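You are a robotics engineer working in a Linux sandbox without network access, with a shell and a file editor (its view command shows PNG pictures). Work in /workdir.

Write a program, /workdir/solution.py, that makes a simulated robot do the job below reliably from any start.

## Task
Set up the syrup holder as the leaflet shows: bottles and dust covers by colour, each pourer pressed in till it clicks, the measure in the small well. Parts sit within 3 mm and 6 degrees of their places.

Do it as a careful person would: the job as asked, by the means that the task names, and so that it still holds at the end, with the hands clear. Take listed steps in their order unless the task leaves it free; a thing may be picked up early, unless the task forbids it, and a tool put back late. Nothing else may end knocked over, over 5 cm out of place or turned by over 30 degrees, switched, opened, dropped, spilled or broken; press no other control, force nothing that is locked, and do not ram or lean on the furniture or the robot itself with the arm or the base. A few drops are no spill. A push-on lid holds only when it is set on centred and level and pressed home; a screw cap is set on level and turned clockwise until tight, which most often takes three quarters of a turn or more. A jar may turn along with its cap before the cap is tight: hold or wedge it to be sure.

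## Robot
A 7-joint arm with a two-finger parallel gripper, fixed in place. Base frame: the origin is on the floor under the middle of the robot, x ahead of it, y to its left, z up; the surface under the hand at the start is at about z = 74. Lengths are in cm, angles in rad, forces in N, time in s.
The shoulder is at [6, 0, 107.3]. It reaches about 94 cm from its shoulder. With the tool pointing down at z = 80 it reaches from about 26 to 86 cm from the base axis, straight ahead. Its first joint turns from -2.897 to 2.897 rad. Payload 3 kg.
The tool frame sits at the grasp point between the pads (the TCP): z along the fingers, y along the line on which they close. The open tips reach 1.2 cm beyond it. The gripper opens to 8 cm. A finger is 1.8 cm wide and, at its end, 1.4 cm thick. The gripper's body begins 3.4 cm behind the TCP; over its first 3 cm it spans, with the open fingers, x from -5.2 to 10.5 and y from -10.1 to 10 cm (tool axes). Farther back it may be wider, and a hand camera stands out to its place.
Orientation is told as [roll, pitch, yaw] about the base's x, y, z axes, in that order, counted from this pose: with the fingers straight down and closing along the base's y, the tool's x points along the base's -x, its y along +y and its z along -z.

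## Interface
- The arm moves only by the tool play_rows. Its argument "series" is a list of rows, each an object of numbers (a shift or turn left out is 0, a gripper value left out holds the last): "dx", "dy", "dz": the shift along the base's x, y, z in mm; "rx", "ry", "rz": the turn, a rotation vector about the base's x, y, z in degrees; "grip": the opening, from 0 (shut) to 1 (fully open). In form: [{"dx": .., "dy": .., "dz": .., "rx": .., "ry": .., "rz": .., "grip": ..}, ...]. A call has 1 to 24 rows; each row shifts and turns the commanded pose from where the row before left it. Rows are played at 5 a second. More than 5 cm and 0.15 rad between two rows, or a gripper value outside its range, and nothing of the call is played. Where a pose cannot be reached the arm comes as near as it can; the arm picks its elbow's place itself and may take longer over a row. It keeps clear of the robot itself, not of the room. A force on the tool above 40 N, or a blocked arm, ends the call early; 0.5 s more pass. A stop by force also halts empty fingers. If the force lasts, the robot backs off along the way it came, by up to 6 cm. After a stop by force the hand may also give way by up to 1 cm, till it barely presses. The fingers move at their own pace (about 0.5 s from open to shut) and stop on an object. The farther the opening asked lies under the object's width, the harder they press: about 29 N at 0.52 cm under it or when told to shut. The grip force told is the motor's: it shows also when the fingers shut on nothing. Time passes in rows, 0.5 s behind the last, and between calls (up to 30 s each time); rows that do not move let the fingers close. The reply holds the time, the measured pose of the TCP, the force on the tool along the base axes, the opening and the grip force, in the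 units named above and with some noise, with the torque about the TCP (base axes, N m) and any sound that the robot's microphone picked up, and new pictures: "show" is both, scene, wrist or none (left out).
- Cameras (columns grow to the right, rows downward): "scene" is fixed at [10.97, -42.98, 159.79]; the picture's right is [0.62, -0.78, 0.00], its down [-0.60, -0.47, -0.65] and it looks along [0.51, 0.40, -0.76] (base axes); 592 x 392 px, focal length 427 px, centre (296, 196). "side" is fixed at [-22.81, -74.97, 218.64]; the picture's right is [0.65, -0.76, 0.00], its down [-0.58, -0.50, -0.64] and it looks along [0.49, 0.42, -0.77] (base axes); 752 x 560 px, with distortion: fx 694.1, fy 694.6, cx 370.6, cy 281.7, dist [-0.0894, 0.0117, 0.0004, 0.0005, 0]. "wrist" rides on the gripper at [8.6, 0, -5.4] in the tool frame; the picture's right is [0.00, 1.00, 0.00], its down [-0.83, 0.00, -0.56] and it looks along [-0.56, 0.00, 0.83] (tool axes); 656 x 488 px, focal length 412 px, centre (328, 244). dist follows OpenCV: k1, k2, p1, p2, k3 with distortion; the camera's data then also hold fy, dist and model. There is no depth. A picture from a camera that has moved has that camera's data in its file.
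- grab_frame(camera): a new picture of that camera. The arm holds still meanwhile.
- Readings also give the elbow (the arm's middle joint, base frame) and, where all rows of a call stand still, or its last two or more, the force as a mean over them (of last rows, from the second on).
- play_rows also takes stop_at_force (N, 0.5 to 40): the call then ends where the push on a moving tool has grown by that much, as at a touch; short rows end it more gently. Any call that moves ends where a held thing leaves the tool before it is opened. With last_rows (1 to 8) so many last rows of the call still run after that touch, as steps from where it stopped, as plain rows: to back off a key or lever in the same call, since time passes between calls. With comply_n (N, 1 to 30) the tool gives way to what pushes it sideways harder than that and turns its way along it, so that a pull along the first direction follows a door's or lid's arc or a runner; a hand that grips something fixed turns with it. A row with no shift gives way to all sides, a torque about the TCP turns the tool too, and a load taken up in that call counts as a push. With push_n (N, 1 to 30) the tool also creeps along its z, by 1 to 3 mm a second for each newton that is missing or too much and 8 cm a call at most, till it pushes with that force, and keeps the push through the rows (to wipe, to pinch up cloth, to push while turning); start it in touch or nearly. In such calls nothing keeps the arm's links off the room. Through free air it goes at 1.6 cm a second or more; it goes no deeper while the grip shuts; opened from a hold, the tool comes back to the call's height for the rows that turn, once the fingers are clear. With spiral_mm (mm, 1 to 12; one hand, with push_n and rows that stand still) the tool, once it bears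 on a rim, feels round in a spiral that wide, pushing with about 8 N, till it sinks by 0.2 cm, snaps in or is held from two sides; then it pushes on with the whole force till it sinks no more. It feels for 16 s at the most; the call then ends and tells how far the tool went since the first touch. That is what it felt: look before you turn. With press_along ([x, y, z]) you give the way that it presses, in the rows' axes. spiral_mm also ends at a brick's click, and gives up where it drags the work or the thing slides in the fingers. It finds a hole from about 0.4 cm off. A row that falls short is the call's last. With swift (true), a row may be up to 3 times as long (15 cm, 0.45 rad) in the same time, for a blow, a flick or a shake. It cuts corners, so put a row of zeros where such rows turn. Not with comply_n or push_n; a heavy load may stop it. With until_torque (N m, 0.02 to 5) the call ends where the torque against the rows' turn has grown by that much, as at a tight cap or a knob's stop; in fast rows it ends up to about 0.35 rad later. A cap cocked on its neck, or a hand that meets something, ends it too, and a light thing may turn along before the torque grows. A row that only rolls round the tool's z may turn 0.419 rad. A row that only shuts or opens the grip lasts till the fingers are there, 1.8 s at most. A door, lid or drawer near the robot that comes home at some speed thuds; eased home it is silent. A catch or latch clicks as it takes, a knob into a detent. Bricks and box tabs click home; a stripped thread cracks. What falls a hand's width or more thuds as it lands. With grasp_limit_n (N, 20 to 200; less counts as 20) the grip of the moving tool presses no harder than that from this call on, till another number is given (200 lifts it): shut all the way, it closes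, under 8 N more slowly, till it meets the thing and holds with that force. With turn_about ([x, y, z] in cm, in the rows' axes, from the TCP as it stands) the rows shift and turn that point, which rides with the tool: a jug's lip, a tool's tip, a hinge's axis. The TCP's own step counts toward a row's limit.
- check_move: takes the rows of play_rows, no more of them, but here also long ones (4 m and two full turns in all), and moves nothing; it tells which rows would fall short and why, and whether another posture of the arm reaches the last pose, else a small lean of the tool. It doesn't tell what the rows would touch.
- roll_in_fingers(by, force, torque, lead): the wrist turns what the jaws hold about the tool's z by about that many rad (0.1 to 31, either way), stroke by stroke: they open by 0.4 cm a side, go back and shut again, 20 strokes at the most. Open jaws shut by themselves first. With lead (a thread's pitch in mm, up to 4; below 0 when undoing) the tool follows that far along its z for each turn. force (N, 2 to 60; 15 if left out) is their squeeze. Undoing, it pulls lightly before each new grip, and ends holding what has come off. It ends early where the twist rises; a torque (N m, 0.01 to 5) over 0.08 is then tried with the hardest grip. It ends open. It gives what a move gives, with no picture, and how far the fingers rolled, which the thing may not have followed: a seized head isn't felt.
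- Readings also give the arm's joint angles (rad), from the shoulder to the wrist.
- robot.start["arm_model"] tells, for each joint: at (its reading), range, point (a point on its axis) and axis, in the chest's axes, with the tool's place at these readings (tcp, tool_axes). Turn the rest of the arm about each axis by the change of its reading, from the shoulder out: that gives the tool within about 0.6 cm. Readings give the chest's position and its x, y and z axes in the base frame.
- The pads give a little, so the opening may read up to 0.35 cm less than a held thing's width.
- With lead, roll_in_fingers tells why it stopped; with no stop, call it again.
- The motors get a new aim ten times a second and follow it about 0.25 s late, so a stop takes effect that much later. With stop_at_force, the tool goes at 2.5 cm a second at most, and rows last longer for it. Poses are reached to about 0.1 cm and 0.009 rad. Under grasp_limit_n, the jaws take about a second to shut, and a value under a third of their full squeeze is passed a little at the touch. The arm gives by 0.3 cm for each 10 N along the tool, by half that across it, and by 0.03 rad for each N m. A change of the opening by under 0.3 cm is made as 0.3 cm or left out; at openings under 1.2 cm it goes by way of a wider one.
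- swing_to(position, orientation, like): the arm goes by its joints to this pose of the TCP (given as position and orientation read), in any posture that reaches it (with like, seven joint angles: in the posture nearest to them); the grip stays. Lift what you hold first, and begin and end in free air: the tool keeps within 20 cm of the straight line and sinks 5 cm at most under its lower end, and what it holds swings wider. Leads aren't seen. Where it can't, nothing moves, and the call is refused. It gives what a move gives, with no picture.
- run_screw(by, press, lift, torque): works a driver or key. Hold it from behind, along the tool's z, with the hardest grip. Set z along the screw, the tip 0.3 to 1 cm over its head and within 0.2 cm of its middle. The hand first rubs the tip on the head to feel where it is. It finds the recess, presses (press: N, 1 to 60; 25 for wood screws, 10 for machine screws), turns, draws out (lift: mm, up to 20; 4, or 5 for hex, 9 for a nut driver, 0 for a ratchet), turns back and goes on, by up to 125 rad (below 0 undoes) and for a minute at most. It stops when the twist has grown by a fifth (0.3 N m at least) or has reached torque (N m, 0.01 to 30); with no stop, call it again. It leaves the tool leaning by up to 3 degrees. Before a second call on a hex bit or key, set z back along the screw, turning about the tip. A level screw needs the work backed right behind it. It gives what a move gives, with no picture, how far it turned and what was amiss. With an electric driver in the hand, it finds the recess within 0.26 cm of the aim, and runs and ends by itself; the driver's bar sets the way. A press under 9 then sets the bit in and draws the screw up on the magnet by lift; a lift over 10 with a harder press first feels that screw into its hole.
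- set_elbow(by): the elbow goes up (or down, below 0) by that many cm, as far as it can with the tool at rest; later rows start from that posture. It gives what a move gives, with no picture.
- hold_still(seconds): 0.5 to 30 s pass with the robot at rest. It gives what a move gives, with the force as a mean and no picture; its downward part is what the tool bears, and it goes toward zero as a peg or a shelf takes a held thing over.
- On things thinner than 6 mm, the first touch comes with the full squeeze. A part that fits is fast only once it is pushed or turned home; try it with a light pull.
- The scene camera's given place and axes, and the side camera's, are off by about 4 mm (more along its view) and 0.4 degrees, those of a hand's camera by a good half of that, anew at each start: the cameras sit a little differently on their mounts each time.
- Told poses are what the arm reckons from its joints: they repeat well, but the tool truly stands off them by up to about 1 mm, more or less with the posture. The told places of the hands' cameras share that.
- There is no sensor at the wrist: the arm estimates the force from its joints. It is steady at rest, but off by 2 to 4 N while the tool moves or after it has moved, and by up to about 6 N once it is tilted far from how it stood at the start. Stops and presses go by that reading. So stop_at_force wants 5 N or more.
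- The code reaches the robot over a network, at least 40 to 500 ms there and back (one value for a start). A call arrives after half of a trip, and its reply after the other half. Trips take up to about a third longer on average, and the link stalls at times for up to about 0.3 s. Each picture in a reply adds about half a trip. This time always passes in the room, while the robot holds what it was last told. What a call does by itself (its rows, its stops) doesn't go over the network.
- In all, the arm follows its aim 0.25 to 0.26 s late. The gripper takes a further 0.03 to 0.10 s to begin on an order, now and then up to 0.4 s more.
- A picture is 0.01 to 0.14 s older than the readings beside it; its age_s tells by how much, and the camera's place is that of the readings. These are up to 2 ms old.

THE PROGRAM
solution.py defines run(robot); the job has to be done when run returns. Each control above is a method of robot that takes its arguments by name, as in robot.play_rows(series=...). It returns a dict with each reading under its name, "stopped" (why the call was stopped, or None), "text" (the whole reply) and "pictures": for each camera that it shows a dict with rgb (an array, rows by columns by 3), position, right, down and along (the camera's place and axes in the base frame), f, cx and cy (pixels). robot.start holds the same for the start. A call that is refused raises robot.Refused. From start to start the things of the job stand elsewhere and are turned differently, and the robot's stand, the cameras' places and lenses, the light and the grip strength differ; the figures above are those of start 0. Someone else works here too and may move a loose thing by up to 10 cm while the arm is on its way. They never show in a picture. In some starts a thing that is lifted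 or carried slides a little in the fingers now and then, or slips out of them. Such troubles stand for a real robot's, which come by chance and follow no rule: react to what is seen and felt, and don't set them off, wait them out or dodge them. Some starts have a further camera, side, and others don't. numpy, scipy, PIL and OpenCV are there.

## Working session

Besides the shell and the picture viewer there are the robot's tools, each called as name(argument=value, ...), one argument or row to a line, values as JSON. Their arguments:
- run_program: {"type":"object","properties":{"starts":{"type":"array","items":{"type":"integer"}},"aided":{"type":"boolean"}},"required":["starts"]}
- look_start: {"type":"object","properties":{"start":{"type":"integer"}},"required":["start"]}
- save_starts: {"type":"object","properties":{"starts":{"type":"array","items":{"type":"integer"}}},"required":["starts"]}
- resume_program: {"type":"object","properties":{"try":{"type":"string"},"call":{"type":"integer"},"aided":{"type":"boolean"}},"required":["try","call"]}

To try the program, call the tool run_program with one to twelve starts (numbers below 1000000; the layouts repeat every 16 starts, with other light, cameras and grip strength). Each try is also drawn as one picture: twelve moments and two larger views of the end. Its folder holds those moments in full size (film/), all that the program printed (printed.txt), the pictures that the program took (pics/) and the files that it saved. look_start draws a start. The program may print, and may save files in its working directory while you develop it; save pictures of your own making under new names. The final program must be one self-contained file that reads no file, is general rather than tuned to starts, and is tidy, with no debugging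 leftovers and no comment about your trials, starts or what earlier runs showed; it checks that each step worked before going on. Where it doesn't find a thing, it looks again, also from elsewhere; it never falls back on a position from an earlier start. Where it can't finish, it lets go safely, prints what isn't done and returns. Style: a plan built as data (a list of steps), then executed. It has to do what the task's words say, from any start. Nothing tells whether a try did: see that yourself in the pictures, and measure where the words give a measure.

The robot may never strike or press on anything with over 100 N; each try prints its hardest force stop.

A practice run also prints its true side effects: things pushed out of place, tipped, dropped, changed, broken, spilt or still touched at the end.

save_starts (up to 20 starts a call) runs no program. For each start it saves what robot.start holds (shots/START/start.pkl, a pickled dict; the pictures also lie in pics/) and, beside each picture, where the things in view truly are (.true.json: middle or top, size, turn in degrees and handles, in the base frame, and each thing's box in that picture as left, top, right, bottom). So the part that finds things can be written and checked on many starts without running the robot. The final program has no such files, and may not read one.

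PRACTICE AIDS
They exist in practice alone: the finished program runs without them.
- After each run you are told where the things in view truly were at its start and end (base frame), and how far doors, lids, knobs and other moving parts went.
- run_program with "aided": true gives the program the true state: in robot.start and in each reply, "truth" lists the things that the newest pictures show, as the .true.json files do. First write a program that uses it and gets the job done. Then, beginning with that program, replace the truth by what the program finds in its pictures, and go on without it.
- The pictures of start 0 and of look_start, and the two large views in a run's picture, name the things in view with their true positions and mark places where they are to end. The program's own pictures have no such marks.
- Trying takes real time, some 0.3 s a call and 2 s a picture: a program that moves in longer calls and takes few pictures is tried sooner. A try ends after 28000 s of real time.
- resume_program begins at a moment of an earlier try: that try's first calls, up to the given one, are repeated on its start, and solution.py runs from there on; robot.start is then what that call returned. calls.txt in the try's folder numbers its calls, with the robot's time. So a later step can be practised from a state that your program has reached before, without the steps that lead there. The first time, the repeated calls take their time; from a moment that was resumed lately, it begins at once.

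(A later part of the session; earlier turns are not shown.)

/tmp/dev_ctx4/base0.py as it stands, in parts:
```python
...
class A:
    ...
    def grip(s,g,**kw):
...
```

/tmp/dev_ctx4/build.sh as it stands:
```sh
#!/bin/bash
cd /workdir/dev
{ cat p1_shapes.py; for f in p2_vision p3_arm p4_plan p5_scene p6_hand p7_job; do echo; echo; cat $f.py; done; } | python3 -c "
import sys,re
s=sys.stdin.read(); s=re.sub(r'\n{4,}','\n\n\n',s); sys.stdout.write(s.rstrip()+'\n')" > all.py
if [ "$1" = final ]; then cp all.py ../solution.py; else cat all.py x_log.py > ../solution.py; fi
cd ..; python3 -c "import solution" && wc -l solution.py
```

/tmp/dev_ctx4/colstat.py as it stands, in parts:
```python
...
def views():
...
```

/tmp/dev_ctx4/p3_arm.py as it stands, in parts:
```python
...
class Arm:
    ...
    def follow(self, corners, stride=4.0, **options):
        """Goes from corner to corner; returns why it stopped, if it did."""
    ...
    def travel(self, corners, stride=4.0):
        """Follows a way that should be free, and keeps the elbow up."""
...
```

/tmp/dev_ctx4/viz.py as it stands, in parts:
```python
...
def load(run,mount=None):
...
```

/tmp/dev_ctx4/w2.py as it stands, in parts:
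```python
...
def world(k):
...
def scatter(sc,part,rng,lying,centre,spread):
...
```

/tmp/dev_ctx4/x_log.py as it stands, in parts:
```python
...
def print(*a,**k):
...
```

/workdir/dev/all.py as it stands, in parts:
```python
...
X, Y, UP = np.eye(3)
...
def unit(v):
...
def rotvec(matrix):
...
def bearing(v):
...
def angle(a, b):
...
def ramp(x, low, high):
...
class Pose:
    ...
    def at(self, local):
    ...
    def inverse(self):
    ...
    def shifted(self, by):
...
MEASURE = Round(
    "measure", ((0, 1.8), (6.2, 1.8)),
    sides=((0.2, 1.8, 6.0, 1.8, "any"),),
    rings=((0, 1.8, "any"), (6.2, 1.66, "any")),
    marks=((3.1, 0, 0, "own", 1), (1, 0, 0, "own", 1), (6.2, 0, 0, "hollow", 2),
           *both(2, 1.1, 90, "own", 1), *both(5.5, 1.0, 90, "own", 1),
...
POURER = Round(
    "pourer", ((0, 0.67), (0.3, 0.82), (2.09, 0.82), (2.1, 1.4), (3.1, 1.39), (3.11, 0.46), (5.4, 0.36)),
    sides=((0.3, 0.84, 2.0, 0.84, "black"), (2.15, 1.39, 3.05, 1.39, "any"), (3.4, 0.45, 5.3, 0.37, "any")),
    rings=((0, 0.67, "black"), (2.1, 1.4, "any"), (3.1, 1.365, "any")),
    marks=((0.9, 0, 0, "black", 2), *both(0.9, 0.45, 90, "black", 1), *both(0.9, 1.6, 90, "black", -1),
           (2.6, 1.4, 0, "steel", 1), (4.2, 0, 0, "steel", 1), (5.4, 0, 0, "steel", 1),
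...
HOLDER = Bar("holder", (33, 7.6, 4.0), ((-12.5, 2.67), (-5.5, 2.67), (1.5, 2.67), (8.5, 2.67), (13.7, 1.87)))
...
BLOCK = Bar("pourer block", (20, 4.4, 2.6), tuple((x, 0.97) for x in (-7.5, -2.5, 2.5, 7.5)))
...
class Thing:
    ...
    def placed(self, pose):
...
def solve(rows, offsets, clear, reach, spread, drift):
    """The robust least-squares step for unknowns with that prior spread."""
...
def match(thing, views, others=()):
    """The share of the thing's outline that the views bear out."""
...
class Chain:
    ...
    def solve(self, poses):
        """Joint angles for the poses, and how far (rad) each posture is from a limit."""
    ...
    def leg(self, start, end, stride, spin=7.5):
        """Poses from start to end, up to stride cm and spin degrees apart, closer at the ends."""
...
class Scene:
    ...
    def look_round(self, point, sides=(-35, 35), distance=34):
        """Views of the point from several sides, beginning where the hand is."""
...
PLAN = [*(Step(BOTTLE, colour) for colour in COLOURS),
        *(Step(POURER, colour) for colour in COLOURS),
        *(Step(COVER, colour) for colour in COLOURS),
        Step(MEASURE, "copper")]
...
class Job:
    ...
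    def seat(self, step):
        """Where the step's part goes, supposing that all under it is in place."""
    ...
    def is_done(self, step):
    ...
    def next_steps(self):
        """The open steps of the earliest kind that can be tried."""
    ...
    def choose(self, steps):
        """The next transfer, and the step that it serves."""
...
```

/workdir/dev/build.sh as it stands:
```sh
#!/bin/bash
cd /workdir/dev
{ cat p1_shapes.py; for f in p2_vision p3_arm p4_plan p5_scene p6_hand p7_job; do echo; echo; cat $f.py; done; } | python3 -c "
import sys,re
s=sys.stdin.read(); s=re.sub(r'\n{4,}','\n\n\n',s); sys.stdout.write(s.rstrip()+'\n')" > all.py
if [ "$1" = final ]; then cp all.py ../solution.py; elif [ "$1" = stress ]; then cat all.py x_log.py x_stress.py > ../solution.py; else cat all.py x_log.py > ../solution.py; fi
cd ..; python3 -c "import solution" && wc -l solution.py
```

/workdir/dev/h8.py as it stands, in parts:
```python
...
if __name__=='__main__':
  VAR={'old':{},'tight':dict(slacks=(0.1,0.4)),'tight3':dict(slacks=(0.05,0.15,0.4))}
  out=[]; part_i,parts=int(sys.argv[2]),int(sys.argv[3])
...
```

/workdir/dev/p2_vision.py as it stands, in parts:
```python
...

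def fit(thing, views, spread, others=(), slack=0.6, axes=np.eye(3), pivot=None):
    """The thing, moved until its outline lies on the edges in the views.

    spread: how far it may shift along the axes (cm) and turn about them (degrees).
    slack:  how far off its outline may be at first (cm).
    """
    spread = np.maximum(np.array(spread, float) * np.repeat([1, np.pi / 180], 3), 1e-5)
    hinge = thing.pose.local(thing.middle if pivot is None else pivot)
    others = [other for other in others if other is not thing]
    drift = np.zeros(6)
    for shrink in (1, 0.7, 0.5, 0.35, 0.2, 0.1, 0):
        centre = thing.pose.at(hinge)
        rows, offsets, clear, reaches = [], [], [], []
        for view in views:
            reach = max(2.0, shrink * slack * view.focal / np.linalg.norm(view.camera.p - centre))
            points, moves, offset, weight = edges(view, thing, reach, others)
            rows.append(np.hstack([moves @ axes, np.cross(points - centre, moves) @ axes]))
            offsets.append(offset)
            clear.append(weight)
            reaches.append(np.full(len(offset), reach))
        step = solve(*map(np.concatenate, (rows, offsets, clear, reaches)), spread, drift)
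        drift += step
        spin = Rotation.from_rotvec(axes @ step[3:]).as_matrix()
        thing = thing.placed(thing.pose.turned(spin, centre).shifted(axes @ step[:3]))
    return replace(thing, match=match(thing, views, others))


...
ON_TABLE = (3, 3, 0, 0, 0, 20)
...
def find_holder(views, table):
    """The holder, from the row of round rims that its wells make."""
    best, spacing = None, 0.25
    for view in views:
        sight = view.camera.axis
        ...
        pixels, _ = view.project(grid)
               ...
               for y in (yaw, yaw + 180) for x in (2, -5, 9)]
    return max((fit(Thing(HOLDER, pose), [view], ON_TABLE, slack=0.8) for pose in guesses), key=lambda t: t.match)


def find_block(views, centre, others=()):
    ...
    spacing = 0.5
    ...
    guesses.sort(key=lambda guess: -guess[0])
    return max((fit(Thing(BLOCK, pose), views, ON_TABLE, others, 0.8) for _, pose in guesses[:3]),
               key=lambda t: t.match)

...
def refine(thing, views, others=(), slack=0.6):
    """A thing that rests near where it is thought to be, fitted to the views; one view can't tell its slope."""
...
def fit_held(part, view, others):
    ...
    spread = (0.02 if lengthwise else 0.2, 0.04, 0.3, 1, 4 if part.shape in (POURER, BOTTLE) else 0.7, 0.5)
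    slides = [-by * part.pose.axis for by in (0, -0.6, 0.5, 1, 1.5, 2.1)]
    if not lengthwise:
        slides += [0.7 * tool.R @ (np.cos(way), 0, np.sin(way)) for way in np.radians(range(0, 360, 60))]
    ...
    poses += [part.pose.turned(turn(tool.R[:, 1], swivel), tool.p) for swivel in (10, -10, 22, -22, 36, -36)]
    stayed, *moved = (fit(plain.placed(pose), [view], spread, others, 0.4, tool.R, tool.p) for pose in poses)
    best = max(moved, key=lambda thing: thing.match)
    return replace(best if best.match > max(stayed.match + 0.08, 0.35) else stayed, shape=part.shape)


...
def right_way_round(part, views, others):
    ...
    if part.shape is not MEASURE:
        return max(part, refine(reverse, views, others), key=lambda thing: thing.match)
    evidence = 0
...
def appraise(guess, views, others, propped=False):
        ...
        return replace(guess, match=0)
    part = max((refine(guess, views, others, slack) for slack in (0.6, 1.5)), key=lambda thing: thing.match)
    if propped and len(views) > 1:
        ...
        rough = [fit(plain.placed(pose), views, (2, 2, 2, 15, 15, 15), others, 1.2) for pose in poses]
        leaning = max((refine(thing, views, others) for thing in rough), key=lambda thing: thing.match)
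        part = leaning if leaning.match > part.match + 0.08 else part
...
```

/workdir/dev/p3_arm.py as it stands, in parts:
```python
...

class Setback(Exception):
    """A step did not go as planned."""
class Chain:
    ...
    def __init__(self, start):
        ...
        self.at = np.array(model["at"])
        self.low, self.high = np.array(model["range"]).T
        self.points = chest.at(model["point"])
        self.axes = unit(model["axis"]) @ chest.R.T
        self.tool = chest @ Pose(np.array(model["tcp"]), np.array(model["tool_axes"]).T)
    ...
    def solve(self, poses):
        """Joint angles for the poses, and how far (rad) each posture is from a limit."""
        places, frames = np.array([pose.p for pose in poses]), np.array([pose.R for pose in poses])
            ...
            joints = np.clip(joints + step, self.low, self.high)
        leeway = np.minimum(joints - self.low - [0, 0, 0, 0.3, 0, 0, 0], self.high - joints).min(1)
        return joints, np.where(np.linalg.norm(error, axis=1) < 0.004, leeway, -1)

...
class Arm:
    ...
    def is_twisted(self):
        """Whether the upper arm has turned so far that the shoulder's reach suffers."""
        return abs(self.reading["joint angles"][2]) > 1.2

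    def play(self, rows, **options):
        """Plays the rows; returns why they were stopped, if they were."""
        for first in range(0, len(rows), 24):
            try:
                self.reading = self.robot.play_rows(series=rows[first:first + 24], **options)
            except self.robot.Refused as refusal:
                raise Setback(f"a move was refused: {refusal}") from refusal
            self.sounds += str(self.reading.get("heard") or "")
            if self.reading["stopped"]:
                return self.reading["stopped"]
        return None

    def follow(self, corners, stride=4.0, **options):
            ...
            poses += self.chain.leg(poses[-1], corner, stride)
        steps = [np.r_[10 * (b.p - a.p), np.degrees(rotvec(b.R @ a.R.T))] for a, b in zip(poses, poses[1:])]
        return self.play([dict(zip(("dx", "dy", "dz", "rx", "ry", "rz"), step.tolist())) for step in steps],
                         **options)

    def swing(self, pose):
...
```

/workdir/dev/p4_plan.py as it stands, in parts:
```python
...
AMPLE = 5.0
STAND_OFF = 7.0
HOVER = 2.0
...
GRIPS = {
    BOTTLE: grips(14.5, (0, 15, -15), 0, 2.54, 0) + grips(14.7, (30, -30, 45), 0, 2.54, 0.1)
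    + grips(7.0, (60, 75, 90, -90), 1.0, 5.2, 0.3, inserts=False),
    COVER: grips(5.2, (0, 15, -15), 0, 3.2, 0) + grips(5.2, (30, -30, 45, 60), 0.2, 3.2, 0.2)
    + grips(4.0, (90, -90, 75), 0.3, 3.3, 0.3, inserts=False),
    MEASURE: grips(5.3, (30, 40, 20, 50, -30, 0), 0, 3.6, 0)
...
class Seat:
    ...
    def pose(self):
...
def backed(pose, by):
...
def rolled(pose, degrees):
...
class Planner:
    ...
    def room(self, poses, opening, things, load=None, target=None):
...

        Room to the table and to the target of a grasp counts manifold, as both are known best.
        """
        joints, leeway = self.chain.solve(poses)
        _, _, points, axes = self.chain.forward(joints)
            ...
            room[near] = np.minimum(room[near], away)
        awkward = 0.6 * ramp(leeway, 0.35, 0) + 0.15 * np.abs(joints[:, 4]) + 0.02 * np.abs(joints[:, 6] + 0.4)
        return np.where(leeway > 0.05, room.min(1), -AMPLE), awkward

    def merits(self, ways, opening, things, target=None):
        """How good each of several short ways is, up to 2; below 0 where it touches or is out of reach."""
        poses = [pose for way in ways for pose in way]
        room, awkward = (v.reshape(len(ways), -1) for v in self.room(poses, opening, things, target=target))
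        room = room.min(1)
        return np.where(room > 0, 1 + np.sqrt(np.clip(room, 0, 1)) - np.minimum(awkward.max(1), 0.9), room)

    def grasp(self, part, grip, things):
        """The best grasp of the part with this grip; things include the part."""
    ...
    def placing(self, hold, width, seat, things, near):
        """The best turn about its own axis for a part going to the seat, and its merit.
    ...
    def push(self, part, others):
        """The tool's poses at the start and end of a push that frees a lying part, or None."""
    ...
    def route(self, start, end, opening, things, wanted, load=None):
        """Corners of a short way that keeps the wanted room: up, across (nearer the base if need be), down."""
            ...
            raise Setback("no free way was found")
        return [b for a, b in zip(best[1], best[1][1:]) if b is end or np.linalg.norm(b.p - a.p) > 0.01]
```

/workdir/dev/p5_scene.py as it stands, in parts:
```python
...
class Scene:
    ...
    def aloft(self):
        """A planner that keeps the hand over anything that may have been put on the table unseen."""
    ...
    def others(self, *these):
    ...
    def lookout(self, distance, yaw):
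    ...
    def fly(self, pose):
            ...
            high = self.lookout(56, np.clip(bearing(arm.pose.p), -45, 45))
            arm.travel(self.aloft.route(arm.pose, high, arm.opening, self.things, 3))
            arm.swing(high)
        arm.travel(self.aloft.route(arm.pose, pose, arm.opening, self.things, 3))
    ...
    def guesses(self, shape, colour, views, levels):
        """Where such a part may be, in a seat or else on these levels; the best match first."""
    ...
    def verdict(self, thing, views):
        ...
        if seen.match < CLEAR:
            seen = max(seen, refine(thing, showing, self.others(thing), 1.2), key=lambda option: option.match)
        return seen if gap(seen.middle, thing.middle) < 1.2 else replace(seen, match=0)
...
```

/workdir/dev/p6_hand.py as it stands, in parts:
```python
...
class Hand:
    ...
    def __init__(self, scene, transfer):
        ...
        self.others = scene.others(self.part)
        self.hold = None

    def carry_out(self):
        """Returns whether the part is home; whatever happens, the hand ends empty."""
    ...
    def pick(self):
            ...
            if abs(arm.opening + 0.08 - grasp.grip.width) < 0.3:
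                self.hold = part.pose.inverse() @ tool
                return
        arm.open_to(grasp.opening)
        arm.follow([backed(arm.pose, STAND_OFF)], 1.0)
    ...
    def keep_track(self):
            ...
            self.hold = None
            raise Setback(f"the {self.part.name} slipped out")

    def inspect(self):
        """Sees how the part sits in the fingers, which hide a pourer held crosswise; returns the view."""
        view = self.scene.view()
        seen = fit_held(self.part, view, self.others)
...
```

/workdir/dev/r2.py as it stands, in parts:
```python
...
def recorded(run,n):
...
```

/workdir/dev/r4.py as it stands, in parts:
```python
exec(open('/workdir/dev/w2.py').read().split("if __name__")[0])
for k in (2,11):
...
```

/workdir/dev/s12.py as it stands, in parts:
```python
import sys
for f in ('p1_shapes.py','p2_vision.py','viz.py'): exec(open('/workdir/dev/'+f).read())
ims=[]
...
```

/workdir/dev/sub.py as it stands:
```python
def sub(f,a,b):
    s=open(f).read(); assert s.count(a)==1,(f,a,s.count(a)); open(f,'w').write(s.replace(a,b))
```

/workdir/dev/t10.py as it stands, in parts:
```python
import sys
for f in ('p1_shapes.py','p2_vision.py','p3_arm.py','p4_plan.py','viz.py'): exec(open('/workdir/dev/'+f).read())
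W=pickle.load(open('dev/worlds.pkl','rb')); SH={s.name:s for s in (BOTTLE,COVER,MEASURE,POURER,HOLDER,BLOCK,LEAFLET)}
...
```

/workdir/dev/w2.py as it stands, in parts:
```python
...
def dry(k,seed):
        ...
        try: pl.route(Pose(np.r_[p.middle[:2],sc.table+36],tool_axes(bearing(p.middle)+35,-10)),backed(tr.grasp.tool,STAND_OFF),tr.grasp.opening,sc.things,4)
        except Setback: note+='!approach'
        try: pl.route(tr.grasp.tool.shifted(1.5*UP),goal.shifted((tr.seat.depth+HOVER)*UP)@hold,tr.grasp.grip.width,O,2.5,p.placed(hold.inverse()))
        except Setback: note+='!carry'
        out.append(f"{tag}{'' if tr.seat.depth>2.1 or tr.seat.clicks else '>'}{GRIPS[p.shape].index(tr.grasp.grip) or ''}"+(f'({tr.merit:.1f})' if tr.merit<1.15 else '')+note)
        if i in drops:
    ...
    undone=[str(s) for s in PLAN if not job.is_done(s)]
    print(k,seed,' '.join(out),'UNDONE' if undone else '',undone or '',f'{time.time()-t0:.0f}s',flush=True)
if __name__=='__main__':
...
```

```bash
cd /workdir/dev; pgrep -af h8.py; ls -la /tmp/h8_*; cat > h9.py <<'E'
import sys,pickle,glob,numpy as np
np.set_printoptions(precision=2,suppress=True,linewidth=200)
O=[x for f in glob.glob(f'/tmp/h8_{sys.argv[1]}_*.pkl') for x in pickle.load(open(f,'rb'))]
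for name in dict.fromkeys(o[0] for o in O):
    L=[o for o in O if o[0]==name]; E=np.array([o[6:] for o in L])
    print(name,len(L),'match mean/min',E[:,0].mean().round(2),E[:,0].min().round(2),'rms',np.sqrt((E[:,1:]**2).mean(0)),'max',np.abs(E[:,1:]).max(0))
    for o in sorted(L,key=lambda o:-np.hypot(o[7],o[8])-0.3*abs(o[9]))[:6]: print('    ',o[1:6],np.array(o[6:]))
E
python3 h9.py bottle; grep -h "held" ../runs/01[5-8]*/log.txt ../runs/020*/log.txt | grep -v STRESS | grep -E " m 0\.[0-3]" | cut -c1-170
```

```text
-rw-r--r-- 1 agent agent 25004 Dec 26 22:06 /tmp/h8_bottle_0.pkl
-rw-r--r-- 1 agent agent 24069 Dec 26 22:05 /tmp/h8_bottle_1.pkl
old 167 match mean/min 0.65 0.49 rms [0.08 0.08 0.15 0.5 ] max [0.46 0.23 1.12 2.58]
     ('020_start301', 'red bottle', 0, 70, 1) [ 0.55 -0.46 -0.03  1.06  2.27]
     ('020_start301', 'red bottle', 0, 72, 2) [ 0.53 -0.44 -0.06  1.12 -2.58]
     ('020_start301', 'green bottle', 0, 149, 2) [ 0.52 -0.23 -0.05  0.41 -1.27]
     ('020_start301', 'green bottle', 0, 147, 1) [ 0.49 -0.21 -0.02  0.29  1.71]
     ('016_start258', 'purple bottle', 3, 152, 0) [ 0.6  -0.01 -0.23 -0.16  0.55]
     ('017_start282', 'yellow bottle', 0, 115, 0) [ 0.71 -0.16  0.19  0.05  0.37]
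tight 167 match mean/min 0.66 0.51 rms [0.06 0.08 0.08 0.38] max [0.16 0.23 0.2  0.89]
     ('016_start258', 'purple bottle', 3, 152, 0) [ 0.6  -0.01 -0.23 -0.16  0.56]
     ('020_start301', 'red bottle', 0, 72, 2) [ 0.72 -0.14 -0.15  0.2  -0.28]
     ('017_start282', 'yellow bottle', 0, 115, 0) [ 0.71 -0.16  0.19  0.05  0.37]
     ('020_start301', 'green bottle', 1, 211, 0) [ 0.58 -0.14 -0.17  0.09  0.13]
     ('017_start282', 'red bottle', 0, 93, 0) [ 0.74 -0.12  0.15  0.11  0.18]
     ('015_start258', 'purple bottle', 3, 176, 0) [ 0.6   0.03 -0.18 -0.14  0.38]
tight3 167 match mean/min 0.66 0.51 rms [0.06 0.08 0.08 0.38] max [0.16 0.23 0.2  0.89]
     ('016_start258', 'purple bottle', 3, 152, 0) [ 0.6  -0.01 -0.23 -0.16  0.56]
     ('020_start301', 'red bottle', 0, 72, 2) [ 0.72 -0.14 -0.15  0.2  -0.27]
     ('017_start282', 'yellow bottle', 0, 115, 0) [ 0.71 -0.16  0.19  0.05  0.37]
     ('020_start301', 'green bottle', 1, 211, 0) [ 0.58 -0.14 -0.17  0.09  0.13]
     ('017_start282', 'red bottle', 0, 93, 0) [ 0.74 -0.12  0.15  0.11  0.18]
     ('015_start258', 'purple bottle', 3, 176, 0) [ 0.6   0.03 -0.18 -0.14  0.38]
[306]   held pourer [61.12  1.71 76.95] tilt 92.3 m 0.38 err [-0.2   0.    0.09] tilt 94 yaw 11.0 shift [ 0.02 -0.03  0.02] turn 0.3
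[359]   held red dust cover [ 52.17 -20.47  75.46] tilt 0.2 m 0.27 err [0.06 0.02 0.01] tilt 0 shift [0.02 0.01 0.07] turn 0.1
[362]   held red dust cover [66.4  12.32 98.31] tilt 0.4 m 0.38 err [ 0.01 -0.05 -0.04] tilt 0 shift [-0.03 -0.02  0.04] turn 0.2
[526]   held purple dust cover [60.18 40.33 98.  ] tilt 0.3 m 0.33 err [ 0.16 -0.17  0.05] tilt 2 shift [-0.07 -0.01  0.07] turn 0.1
[528]   held purple dust cover [60.08 40.85 98.31] tilt 0.3 m 0.37 err [ 0.1  -0.14  0.06] tilt 2 shift [-0.03 -0.    0.03] turn 0.1
[540]   held purple dust cover [60.26 40.27 98.01] tilt 0.3 m 0.33 err [ 0.04 -0.04 -0.04] tilt 2 shift [ 0.02 -0.01 -0.04] turn 0.1
[542]   held purple dust cover [60.07 40.78 98.31] tilt 0.2 m 0.35 err [ 0.09 -0.02 -0.04] tilt 2 shift [-0.05 -0.    0.05] turn 0.1
[548]   held purple dust cover [60.17 40.77 89.52] tilt 0.3 m 0.32 err [-0.04 -0.04 -0.03] tilt 2 shift [-0.03  0.01  0.05] turn 0.1
[346]   held purple dust cover [51.64 -6.5  75.37] tilt 0.3 m 0.21 err [ 0.03  0.02 -0.08] tilt 0 shift [ 0.09 -0.02  0.13] turn 0.2
[368]   held red dust cover [45.01 -8.17 75.46] tilt 0.3 m 0.27 err [-0.   -0.06  0.01] tilt 0 shift [ 0.02 -0.04  0.01] turn 0.3
[277]   held pourer [ 35.76 -20.59  76.99] tilt 91.5 m 0.23 err [-0.06  0.06  0.09] tilt 92 yaw -116.0 shift [ 0.03 -0.    0.06] turn 0.2
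[279]   held pourer [ 35.54 -14.93  77.5 ] tilt 90.2 m 0.23 err [-0.13  0.05  0.09] tilt 91 yaw -124.0 shift [ 0.    0.   -0.01] turn 0.2
[328]   held red dust cover [ 30.34 -51.29  75.43] tilt 0.2 m 0.35 err [ 0.05  0.01 -0.02] tilt 0 shift [ 0.01 -0.04  0.05] turn 0.3
[165]   held pourer [66.11 -5.01 92.56] tilt 1.4 m 0.35 err [-0.22 -0.34 -0.34] tilt 0 yaw -126.0 shift [-0.33 -0.   -0.78] turn 1.1
[167]   held pourer [66.28 -4.59 92.75] tilt 0.2 m 0.35 err [-0.51 -0.08 -0.45] tilt 1 yaw -165.0 shift [ 0.05 -0.   -0.05] turn 0.1
[181]   held pourer [66.13  5.5  92.82] tilt 0.9 m 0.12 err [ 2.17 -3.35  2.62] tilt 62 yaw -87.0 shift [0.02 0.02 0.11] turn 0.8
```

```bash
cd /workdir/dev; sed -i "s/,'tight3':dict(slacks=(0.05,0.15,0.4))//" h8.py; (timeout 1500 python3 h8.py pourer 0 1 > /tmp/h8a.txt 2>&1 &); cat > h10.py <<'E'
import glob,re,pickle,os
for d in sorted(glob.glob('/workdir/runs/01[5-9]*')+glob.glob('/workdir/runs/020*')):
    if not os.path.exists(d+'/views.pkl'): continue
    V={r['n']:r['opening'] for r in pickle.load(open(d+'/views.pkl','rb'))}
    for l in open(d+'/log.txt'):
        if m:=re.match(r'\[(\d+)\] grip (\d+)',l): g=m[2]
        if m:=re.match(r'\[(\d+)\] picked .* w ([\d.]+) q',l): w=float(m[2])
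        if (m:=re.match(r'\[(\d+)\]\s+held ',l)) and abs(V[int(m[1])]-w)>0.15: print(d[-12:],'grip',g,w,V[int(m[1])],l.strip()[:150])
E
python3 h10.py; timeout 500 python3 h8.py cover 0 1;  timeout 200 python3 h8.py measure 0 1; python3 h9.py cover; python3 h9.py measure
```

```text
020_start305 grip 3 2.69 0.54 [181]   held pourer [66.13  5.5  92.82] tilt 0.9 m 0.12 err [ 2.17 -3.35  2.62] tilt 62 yaw -87.0 shift [0.02 0.02 0.11] turn 0.8
old 184 match mean/min 0.87 0.6 rms [0.09 0.08 0.09 0.47] max [0.22 0.19 0.29 1.84]
     ('015_start258', 'purple dust cover', 5, 521, 1) [ 0.85  0.21  0.   -0.25 -1.62]
     ('020_start301', 'green dust cover', 0, 483, 1) [ 0.8  -0.22 -0.07  0.13  0.02]
     ('017_start276', 'purple dust cover', 0, 395, 0) [ 0.8  -0.19  0.06  0.2   0.53]
     ('017_start282', 'purple dust cover', 0, 360, 1) [ 0.88 -0.2   0.13 -0.05  0.04]
     ('017_start282', 'green dust cover', 0, 337, 1) [ 0.95 -0.21  0.12 -0.01 -0.52]
     ('016_start258', 'green dust cover', 0, 367, 0) [ 0.9  -0.1  -0.19  0.08  0.29]
tight 184 match mean/min 0.87 0.59 rms [0.09 0.08 0.08 0.47] max [0.22 0.19 0.29 1.84]
     ('015_start258', 'purple dust cover', 5, 521, 1) [ 0.85  0.21  0.   -0.25 -1.62]
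     ('020_start301', 'green dust cover', 0, 483, 1) [ 0.8  -0.22 -0.07  0.13  0.02]
     ('017_start276', 'purple dust cover', 0, 395, 0) [ 0.8  -0.19  0.06  0.2   0.53]
     ('017_start282', 'purple dust cover', 0, 360, 1) [ 0.88 -0.2   0.13 -0.05  0.04]
     ('017_start282', 'green dust cover', 0, 337, 1) [ 0.95 -0.21  0.12 -0.01 -0.52]
     ('016_start258', 'green dust cover', 0, 367, 0) [ 0.9  -0.1  -0.19  0.08  0.29]
old 47 match mean/min 0.8 0.64 rms [0.1  0.06 0.07 0.38] max [0.19 0.16 0.14 0.93]
     ('016_start267', 'copper measure', 0, 423, 0) [ 0.84 -0.15 -0.16 -0.14  0.22]
     ('017_start282', 'copper measure', 0, 385, 1) [ 0.76 -0.19 -0.12  0.01  0.05]
     ('020_start301', 'copper measure', 0, 569, 0) [ 0.82 -0.16 -0.12  0.08  0.16]
     ('020_start304', 'copper measure', 0, 379, 0) [ 0.85 -0.15  0.07 -0.08  0.16]
     ('020_start305', 'copper measure', 0, 536, 0) [ 0.87 -0.17 -0.06  0.03  0.3 ]
     ('017_start284', 'copper measure', 0, 591, 1) [ 0.75 -0.12 -0.08 -0.1   0.41]
tight 47 match mean/min 0.8 0.64 rms [0.09 0.06 0.07 0.38] max [0.19 0.16 0.14 0.93]
     ('016_start267', 'copper measure', 0, 423, 0) [ 0.85 -0.15 -0.16 -0.14  0.22]
     ('017_start282', 'copper measure', 0, 385, 1) [ 0.77 -0.19 -0.12  0.01  0.06]
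     ('020_start301', 'copper measure', 0, 569, 0) [ 0.82 -0.16 -0.12  0.08  0.16]
     ('020_start304', 'copper measure', 0, 379, 0) [ 0.85 -0.15  0.07 -0.08  0.16]
     ('020_start305', 'copper measure', 0, 536, 0) [ 0.87 -0.17 -0.06  0.03  0.3 ]
     ('017_start284', 'copper measure', 0, 591, 1) [ 0.75 -0.12 -0.08 -0.1   0.41]
```

```bash
cd /workdir/dev; rm -rf /tmp/dev_ctx6a; mkdir /tmp/dev_ctx6a; cp p*.py /tmp/dev_ctx6a; python3 - <<'E'
from sub import sub
sub('p2_vision.py','''    slides = [-by * part.pose.axis for by in (0, -0.6, 0.5, 1, 1.5, 2.1)]
''','''    slides = [-by * part.pose.axis for by in (-0.6, 0.5, 1, 1.5, 2.1)]
''')
sub('p2_vision.py','''    stayed, *moved = (fit(plain.placed(pose), [view], spread, others, 0.4, tool.R, tool.p) for pose in poses)
    best = max(moved, key=lambda thing: thing.match)
    return replace(best if best.match > max(stayed.match + 0.08, 0.35) else stayed, shape=part.shape)
''','''    stayed = best_match(fit(plain, [view], spread, others, slack, tool.R, tool.p) for slack in (0.1, 0.4))
    moved = best_match(fit(plain.placed(pose), [view], spread, others, 0.4, tool.R, tool.p) for pose in poses)
    return replace(moved if moved.match > max(stayed.match + 0.08, 0.35) else stayed, shape=part.shape)
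''')
sub('p2_vision.py','''def fit(thing, views, spread,''','''def best_match(things):
    return max(things, key=lambda thing: thing.match)


def fit(thing, views, spread,''')
sub('p2_vision.py','''    return max((fit(Thing(HOLDER, pose), [view], ON_TABLE, slack=0.8) for pose in guesses), key=lambda t: t.match)''','''    return best_match(fit(Thing(HOLDER, pose), [view], ON_TABLE, slack=0.8) for pose in guesses)''')
sub('p2_vision.py','''    return max((fit(Thing(BLOCK, pose), views, ON_TABLE, others, 0.8) for _, pose in guesses[:3]),
               key=lambda t: t.match)''','''    return best_match(fit(Thing(BLOCK, pose), views, ON_TABLE, others, 0.8) for _, pose in guesses[:3])''')
sub('p2_vision.py','''        return max(part, refine(reverse, views, others), key=lambda thing: thing.match)''','''        return best_match([part, refine(reverse, views, others)])''')
sub('p2_vision.py','''    part = max((refine(guess, views, others, slack) for slack in (0.6, 1.5)), key=lambda thing: thing.match)''','''    part = best_match(refine(guess, views, others, slack) for slack in (0.6, 1.5))''')
sub('p2_vision.py','''        leaning = max((refine(thing, views, others) for thing in rough), key=lambda thing: thing.match)''','''        leaning = best_match(refine(thing, views, others) for thing in rough)''')
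sub('p5_scene.py','''            seen = max(seen, refine(thing, showing, self.others(thing), 1.2), key=lambda option: option.match)''','''            seen = best_match([seen, refine(thing, showing, self.others(thing), 1.2)])''')

sub('p3_arm.py','''        self.low, self.high = np.array(model["range"]).T
''','''        self.low, self.high = np.array(model["range"]).T
        self.unbent = np.array([-np.inf, -np.inf, -np.inf, 0.4, -np.inf, 0.12, -np.inf])
''')
sub('p3_arm.py','''        """Joint angles for the poses, and how far (rad) each posture is from a limit."""''','''        """Joint angles for the poses, and how far (rad) each is from a limit or a straight elbow or wrist."""''')
sub('p3_arm.py','''        leeway = np.minimum(joints - self.low - [0, 0, 0, 0.3, 0, 0, 0], self.high - joints).min(1)
''','''        leeway = np.minimum(joints - np.maximum(self.low, self.unbent), self.high - joints).min(1)
''')
sub('p3_arm.py','''        """Whether the upper arm has turned so far that the shoulder's reach suffers."""
        return abs(self.reading["joint angles"][2]) > 1.2

    def play(self, rows, **options):
        """Plays the rows; returns why they were stopped, if they were."""
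        for first in range(0, len(rows), 24):
            try:
                self.reading = self.robot.play_rows(series=rows[first:first + 24], **options)
            except self.robot.Refused as refusal:
                raise Setback(f"a move was refused: {refusal}") from refusal
            self.sounds += str(self.reading.get("heard") or "")
            if self.reading["stopped"]:
                return self.reading["stopped"]
        return None
''','''        """Whether the upper arm or the wrist has turned so far that the reach suffers."""
        joints = self.reading["joint angles"]
        return abs(joints[2]) > 1.2 or abs(joints[4]) > 2.2 or joints[5] < 0

    def play(self, rows, **options):
        """Plays the rows; returns why they were stopped, if they were."""
        try:
            self.reading = self.robot.play_rows(series=rows, **options)
        except self.robot.Refused as refusal:
            raise Setback(f"a move was refused: {refusal}") from refusal
        self.sounds += str(self.reading.get("heard") or "")
        return self.reading["stopped"]
''')
sub('p3_arm.py','''        steps = [np.r_[10 * (b.p - a.p), np.degrees(rotvec(b.R @ a.R.T))] for a, b in zip(poses, poses[1:])]
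        return self.play([dict(zip(("dx", "dy", "dz", "rx", "ry", "rz"), step.tolist())) for step in steps],
                         **options)
''','''        for first in range(0, len(poses) - 1, MOST_ROWS):
            stretch = poses[first:first + MOST_ROWS + 1]
            steps = [np.r_[10 * (b.p - a.p), np.degrees(rotvec(b.R @ a.R.T))] for a, b in zip(stretch, stretch[1:])]
            rows = [dict(zip(("dx", "dy", "dz", "rx", "ry", "rz"), step.tolist())) for step in steps]
            if stopped := self.play(rows, **options):
                return stopped
            miss = stretch[-1].inverse() @ self.pose
            if np.linalg.norm(miss.p) > 1.5 or np.linalg.norm(rotvec(miss.R)) > 0.1:
                return "the arm fell short"
        return None
''')
sub('p3_arm.py','''class Setback(Exception):''','''MOST_ROWS = 24


class Setback(Exception):''')
sub('p4_plan.py','''        Room to the table and to the target of a grasp counts manifold, as both are known best.
''','''        Room to the table and to the target of a grasp counts manifold, as both are known best.
        At the very edge of the reach, room counts for little and the posture is endlessly awkward.
''')
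sub('p4_plan.py','''        return np.where(leeway > 0.05, room.min(1), -AMPLE), awkward
''','''        room = room.min(1)
        room = np.select([leeway > 0.05, leeway > -0.1], [room, np.minimum(room, room / 5)], -AMPLE)
        return room, np.where(leeway > 0.05, awkward, np.inf)
''')
sub('p4_plan.py','''        room = room.min(1)
        return np.where(room > 0, 1 + np.sqrt(np.clip(room, 0, 1)) - np.minimum(awkward.max(1), 0.9), room)
''','''        awkward = awkward.max(1)
        room = np.where(np.isfinite(awkward), room.min(1), -AMPLE)
        return np.where(room > 0, 1 + np.sqrt(np.clip(room, 0, 1)) - np.minimum(awkward, 0.9), room)
''')
sub('p5_scene.py','''            arm.travel(self.aloft.route(arm.pose, high, arm.opening, self.things, 3))
''','''            arm.follow(self.aloft.route(arm.pose, high, arm.opening, self.things, AMPLE))
''')
sub('p6_hand.py','''        self.hold = None

    def carry_out''','''        self.hold = self.width = None

    def carry_out''')
sub('p6_hand.py','''                self.hold = part.pose.inverse() @ tool
                return
''','''                self.hold, self.width = part.pose.inverse() @ tool, arm.opening
                return
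''')
sub('p6_hand.py','''            raise Setback(f"the {self.part.name} slipped out")
''','''            raise Setback(f"the {self.part.name} slipped out")
        if self.arm.opening < self.width - 0.6:
            self.width = self.arm.opening
            raise Setback(f"the {self.part.name} has slid too far in the fingers")
''')
E
./build.sh; python3 h9.py pourer; pgrep -af h8.py; cat > r6.py <<'E'
exec(open('/workdir/dev/r2.py').read().split("if __name__=='__main__':\n  for")[0])
for run,n in (('019_start286',304),('020_start303',78)):
    job,v,r=recorded(run,n); sc=job.scene; t0=time.time()
    print([(c.p,c.axis) for c in sc.aloft.route(v.tool,sc.lookout(55,0),r['opening'],sc.things,3)],time.time()-t0)
E
python3 r6.py
```

```text
1942 solution.py
old 112 match mean/min 0.72 0.47 rms [0.08 0.06 0.09 0.79] max [0.22 0.19 0.21 2.3 ]
     ('016_start267', 'pourer', 4, 306, 0) [ 0.82  0.16 -0.17 -0.17 -0.61]
     ('016_start258', 'pourer', 1, 230, 0) [ 0.83  0.22 -0.08 -0.05 -1.42]
     ('016_start267', 'pourer', 4, 182, 0) [ 0.85  0.15 -0.15 -0.1  -0.9 ]
     ('015_start258', 'pourer', 1, 299, 1) [ 0.8   0.16  0.03 -0.21  1.06]
     ('016_start267', 'pourer', 4, 310, 2) [ 0.87 -0.14 -0.12 -0.12 -0.71]
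     ('016_start267', 'pourer', 1, 247, 0) [ 0.89  0.05 -0.19 -0.06 -0.8 ]
tight 112 match mean/min 0.72 0.47 rms [0.08 0.06 0.09 0.78] max [0.22 0.19 0.21 2.3 ]
     ('016_start267', 'pourer', 4, 306, 0) [ 0.82  0.16 -0.17 -0.17 -0.61]
     ('016_start258', 'pourer', 1, 230, 0) [ 0.83  0.22 -0.08 -0.05 -1.42]
     ('016_start267', 'pourer', 4, 182, 0) [ 0.85  0.15 -0.15 -0.1  -0.9 ]
     ('015_start258', 'pourer', 1, 299, 1) [ 0.8   0.16  0.03 -0.21  1.06]
     ('016_start267', 'pourer', 4, 310, 2) [ 0.87 -0.14 -0.12 -0.12 -0.71]
     ('016_start267', 'pourer', 1, 247, 0) [ 0.89  0.05 -0.19 -0.06 -0.8 ]
24872 timeout 1500 python3 h8.py pourer 0 1
[(array([ 69.71, -11.26, 103.98]), array([-0.3 ,  0.42, -0.85])), (array([ 55.  ,   0.  , 118.01]), array([-0.21,  0.  , -0.98])), (array([ 55.  ,   0.  , 118.01]), array([-0.21,  0.  , -0.98]))] 0.14643120765686035
[(array([58.2 , -5.29, 93.45]), array([-0.16, -0.06, -0.98])), (array([ 55.  ,   0.  , 117.97]), array([-0.21,  0.  , -0.98])), (array([ 55.  ,   0.  , 117.97]), array([-0.21,  0.  , -0.98]))] 0.11526870727539062
```

```bash
cd /workdir/dev; python3 - <<'E'
from sub import sub
sub('p4_plan.py','''        return [b for a, b in zip(best[1], best[1][1:]) if b is end or np.linalg.norm(b.p - a.p) > 0.01]''','''        return [b for a, b in zip(best[1], best[1][1:]) if not np.allclose(a.at(np.eye(3)), b.at(np.eye(3)))]''')
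E
./build.sh; cat > w4.py <<'E'
"""planner dry run with look poses and all routes: w4.py seed layouts (seed>0 moves things)"""
exec(open('/workdir/dev/w2.py').read().split("def dry")[0])
class DryArm:
    def __init__(s,chain,pose): s.chain,s.pose,s.opening,s.is_twisted,s.low=chain,pose,8,False,[]
    def travel(s,corners,stride=4):
        P=[s.pose]
        for c in corners: P+=s.chain.leg(P[-1],c,3)
        J,L=s.chain.solve(P); s.low.append((L[1:].min() if len(L)>1 else 1,np.abs(np.diff(J,axis=0)).max() if len(L)>1 else 0)); s.pose=P[-1]
    def open_to(s,w): s.opening=w
def dry(k,seed):
    job=world(k); sc=job.scene; rng=np.random.default_rng(seed*100+k); out=[]; t0=time.time()
    arm=sc.arm=DryArm(sc.arm.chain,sc.lookout(50,bearing(sc.holder.middle))); sc.view=lambda:0
    for p in sc.parts if seed else ():
        if rng.random()<0.25 and (p.shape is not POURER or p.tilt>25): scatter(sc,p,rng,p.shape is POURER,p.middle,10)
    for i in range(45):
        steps=job.next_steps()
        if not steps: break
        tr,step=job.choose(steps); p=tr.part; tag=(p.colour[:1] if p.shape is not MEASURE else '')+p.shape.name[0].upper(); pl=sc.planner; O=sc.others(p)
        if tr.merit<=0:
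            pu=pl.push(p,O) if p.tilt>25 else None; job.setbacks[step]+=1 if pu else 4; out.append(f"{tag}:{'push' if pu else 'NO'}")
            if pu: d=pu[1].p-pu[0].p; p.pose=p.pose.shifted(d-0.6*unit(d))
            continue
        hold=p.pose.inverse()@tr.grasp.tool; deg,m=pl.placing(hold,tr.grasp.grip.width,tr.seat,O,tr.grasp.tool); goal=rolled(tr.seat.pose,deg); note=''; arm.low=[]; stage='look'
        try:
            if len(sc.look_round(p.middle))<2: note+='!views'
            stage='approach'; arm.travel(pl.route(arm.pose,backed(tr.grasp.tool,STAND_OFF),tr.grasp.opening,sc.things,4)); arm.travel([tr.grasp.tool,tr.grasp.tool.shifted(1.5*UP)])
            stage='carry'; arm.travel(pl.route(arm.pose,goal.shifted((tr.seat.depth+HOVER)*UP)@hold,tr.grasp.grip.width,O,2.5,p.placed(hold.inverse())))
            arm.travel([goal@hold,backed(goal@hold,STAND_OFF)]); p.pose=goal; stage='leave'
            if len(sc.look_round(p.middle,(-45,45),28))<2: note+='!after'
        except Setback: note+='!'+stage; arm.pose=sc.lookout(50,0)
        low=np.array(arm.low)
        if len(low) and (low[:,0].min()<0.04 or low[:,1].max()>0.5): note+=f'[lee {low[:,0].min():.2f}@{low[:,0].argmin()} jump {low[:,1].max():.2f}@{low[:,1].argmax()}]'
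        out.append(f"{tag}{'' if tr.seat.depth>2.1 or tr.seat.clicks else '>'}{GRIPS[p.shape].index(tr.grasp.grip) or ''}"+(f'({tr.merit:.1f})' if tr.merit<1.15 else '')+note)
        p.pose=goal
        if tr.seat.clicks: job.clicked.add(step)
    undone=[str(s) for s in PLAN if not job.is_done(s)]
    print(k,seed,' '.join(out),'UNDONE' if undone else '',undone or '',f'{time.time()-t0:.0f}s',flush=True)
if __name__=='__main__':
    for seed in map(int,sys.argv[1].split(',')):
        for k in map(int,sys.argv[2:]): dry(k,seed)
E
pkill -f h8.py; (python3 w4.py 0 0 1 2 3 4 5 6 7 > /tmp/w4a.txt 2>&1 &) ; python3 w4.py 0 8 9 10 11 12 13 14 15 > /tmp/w4b.txt 2>&1; while pgrep -f w4.py >/dev/null; do sleep 5; done; cat /tmp/w4a.txt /tmp/w4b.txt
```

```text
1942 solution.py
Still running in the background as job /tmp/bash_jobs.1000/bcaa9d9e8f8c (pid 24943).
```

```bash
cat /tmp/w4a.txt /tmp/w4b.txt; pgrep -af w4.py
```

```text
0 0 P>13(0.5) rB yB gB pB P1 P3 P3 P>14(0.8) P1 rD yD1 gD pD1 M   198s
1 0 rB yB gB pB1 P P3 P>14(0.8) P1 yD>5 P>13(0.2) P1 rD yD1 gD pD1 M   194s
2 0 pD> P>13(1.0) rB yB gB pB3!views P1 P3 P1 P>11(1.1) P1 rD yD gD pD M   82s
3 0 rB yB1!views gB pB P P P3 P>7 P1 rD gD pD yD:NO yD:NO M UNDONE ['yellow dust cover'] 91s
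4 0 rB yB gB pB P3 P3 yD>1 P>15(1.1) P1 M> P>18(0.9) P1 rD1 yD2 gD pD M   234s
5 0 P>13(1.0) P>13(0.9) rB1!views yB gB pB1 P1 P P1 P>9 P1 rD1 yD gD pD M   113s
6 0 yB> P>13(0.9) rB5!views yB gB pB3!views P1 P2 P>15(1.0) P1 P>9(1.0) P1 rD1 yD gD pD M   116s
7 0 P>19 rB1!views yB gB pB P1 P1 P2 P>13(1.0) P1 rD yD gD pD M   88s
8 0 rB yB gB pB P P2 P>12(1.0) P1 P>14(0.8) P1 rD1 yD gD1 pD M   125s
9 0 rB1!views yB gB pB P P3 P1 yD>1 P3 rD yD1 gD pD M   109s
10 0 P>18(1.0) P>13(0.9) rB yB gB pB P P1 P1 P1 rD yD1 gD pD1 M   67s
11 0 P>14(0.9) rB1!views yB1[lee -1.00@1 jump 0.21@2] gB pB3!views P1 P3 P>7 P1 P>14(0.5) P1 rD yD gD pD M   151s
12 0 P>13(0.9) P>15 rB3!views yB gB pB3!views P P1 P3 P1 rD yD gD pD1 M   89s
13 0 P>13(0.8) rB yB gB pB P2 P1 P>14(0.7) P1 P3 rD yD gD1 pD1 M   265s
14 0 P>14(0.9) rB yB gB pB P1 P1 P>11(1.1) P1 P>13(0.6) P1 rD yD1 gD pD M   214s
```

```bash
cd /workdir/dev; pkill -f w4.py; python3 - <<'E'
from sub import sub
sub('p3_arm.py','''        self.unbent = np.array([-np.inf, -np.inf, -np.inf, 0.4, -np.inf, 0.12, -np.inf])
''','')
sub('p3_arm.py','''        """Joint angles for the poses, and how far (rad) each is from a limit or a straight elbow or wrist."""''','''        """Joint angles for the poses, and how far (rad) each posture is from a limit."""''')
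sub('p3_arm.py','''        leeway = np.minimum(joints - np.maximum(self.low, self.unbent), self.high - joints).min(1)
''','''        leeway = np.minimum(joints - self.low - [0, 0, 0, 0.3, 0, 0, 0], self.high - joints).min(1)
''')
sub('p3_arm.py','''abs(joints[4]) > 2.2 or joints[5] < 0
''','''abs(joints[4]) > 2.2
''')
sub('p4_plan.py','''        At the very edge of the reach, room counts for little and the posture is endlessly awkward.
''','''        It counts for little at the edge of the reach, and where a leaning tool would wind up a straight wrist.
''')
sub('p4_plan.py','''        awkward = 0.6 * ramp(leeway, 0.35, 0) + 0.15 * np.abs(joints[:, 4]) + 0.02 * np.abs(joints[:, 6] + 0.4)
        room = room.min(1)
        room = np.select([leeway > 0.05, leeway > -0.1], [room, np.minimum(room, room / 5)], -AMPLE)
        return room, np.where(leeway > 0.05, awkward, np.inf)
''','''        winding = ramp(joints[:, 5], 0.3, 0.05) * ramp(np.array([angle(pose.axis, -UP) for pose in poses]), 4, 12)
        awkward = (0.6 * ramp(leeway, 0.35, 0) + 0.6 * winding + 0.15 * np.abs(joints[:, 4])
                   + 0.02 * np.abs(joints[:, 6] + 0.4))
        room, strain = room.min(1), np.where(leeway > 0.05, winding * bool(load), 1)
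        return (np.where(leeway > -0.1, room - 0.8 * strain * np.maximum(room, 0), -AMPLE),
                np.where(leeway > 0.05, awkward, np.inf))
''')
E
./build.sh; python3 r6.py; python3 - <<'E'
import re
s=open('/workdir/dev/w4.py').read()
s=s.replace("if len(sc.look_round(p.middle))<2: note+='!views'","if len(sc.look_round(p.middle))<1: note+='!views'")
open('/workdir/dev/w4.py','w').write(s)
E
(python3 w4.py 0 3 1 0 2 4 5 6 7 > /tmp/w4a.txt 2>&1 &) ; python3 w4.py 0 13 8 9 10 11 12 14 15 > /tmp/w4b.txt 2>&1; while pgrep -f "python3.* w4.py" >/dev/null; do sleep 5; done; cat /tmp/w4a.txt /tmp/w4b.txt
```

```text
1943 solution.py
[(array([ 69.71, -11.26, 103.98]), array([-0.3 ,  0.42, -0.85])), (array([ 55.  ,   0.  , 118.01]), array([-0.21,  0.  , -0.98]))] 0.13746166229248047
[(array([58.2 , -5.29, 93.45]), array([-0.16, -0.06, -0.98])), (array([ 55.  ,   0.  , 117.97]), array([-0.21,  0.  , -0.98]))] 0.10872650146484375
Still running in the background as job /tmp/bash_jobs.1000/1403fbfc65de (pid 25204).
```

```bash
cat /tmp/w4a.txt /tmp/w4b.txt
```

```text
3 0 rB yB1!views gB pB P P P3 P>7 P1 rD gD pD yD3(0.8)[lee 0.15@2 jump 0.81@4] M   93s
1 0 yD> P>13(0.8)[lee -1.00@6 jump 0.44@6] rB yB gB pB1 P P1 P3 P>14(0.9) P1 rD yD gD pD M   149s
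0 0 P>13(0.7) rB yB gB pB P1 P3 P3 P>14(0.8) P1 rD yD gD pD M   177s
2 0 pD> P>13(1.0) rB yB gB pB3!views P1 P3 P1 P>7 P1 rD yD gD pD M   75s
4 0 rB yB gB pB P3 P3 P>13(0.9) P1 M> P>7 P1 rD yD gD pD M   128s
5 0 P>13(1.0) P>13(0.9) rB1!views yB gB pB1 P1 P P1 P>7 P2 rD yD gD pD M   125s
6 0 yB> P>13(0.9) rB5!views yB gB pB3!views P1 P2 P>15 P1 P>15(1.1) P1 rD yD gD pD M   176s
7 0 P>19 rB1!views yB gB pB P1 P1 P2 P>13(1.0) P1 rD yD gD pD M   86s
13 0 P>13(0.9) rB yB gB pB P1 P1 P>14(0.9) P1 yD> P>14(0.9) P1 rD yD gD pD M   144s
8 0 rB yB gB pB P P2 P>8 P1 P>14(0.9) P1 rD yD gD1 pD M   88s
9 0 rB1!views yB gB pB P P3 P1 yD> P3 rD yD gD pD M   112s
10 0 P>18(1.1) P>13(0.9) rB yB gB pB P P1 P1 P1 rD yD gD pD M   75s
11 0 rB1!views yB1[lee -1.00@1 jump 0.21@2] gB pB3!views P3 P>7 P1 P>14(0.9) P1 P>14(0.6) P1 rD yD gD pD M   254s
12 0 P>13(0.9) P>15 rB3!views yB gB pB3!views P P1 P3 P1 rD yD gD pD M   75s
14 0 P>14(0.9) rB yB gB pB P1 P1 P>8 P1 P>19 P1 rD yD gD pD M   91s
15 0 P> yB> P>13(1.0) rB1!views yB gB pB1!views P P1 P1 P>13(0.9) P1 rD yD gD pD M   202s
```

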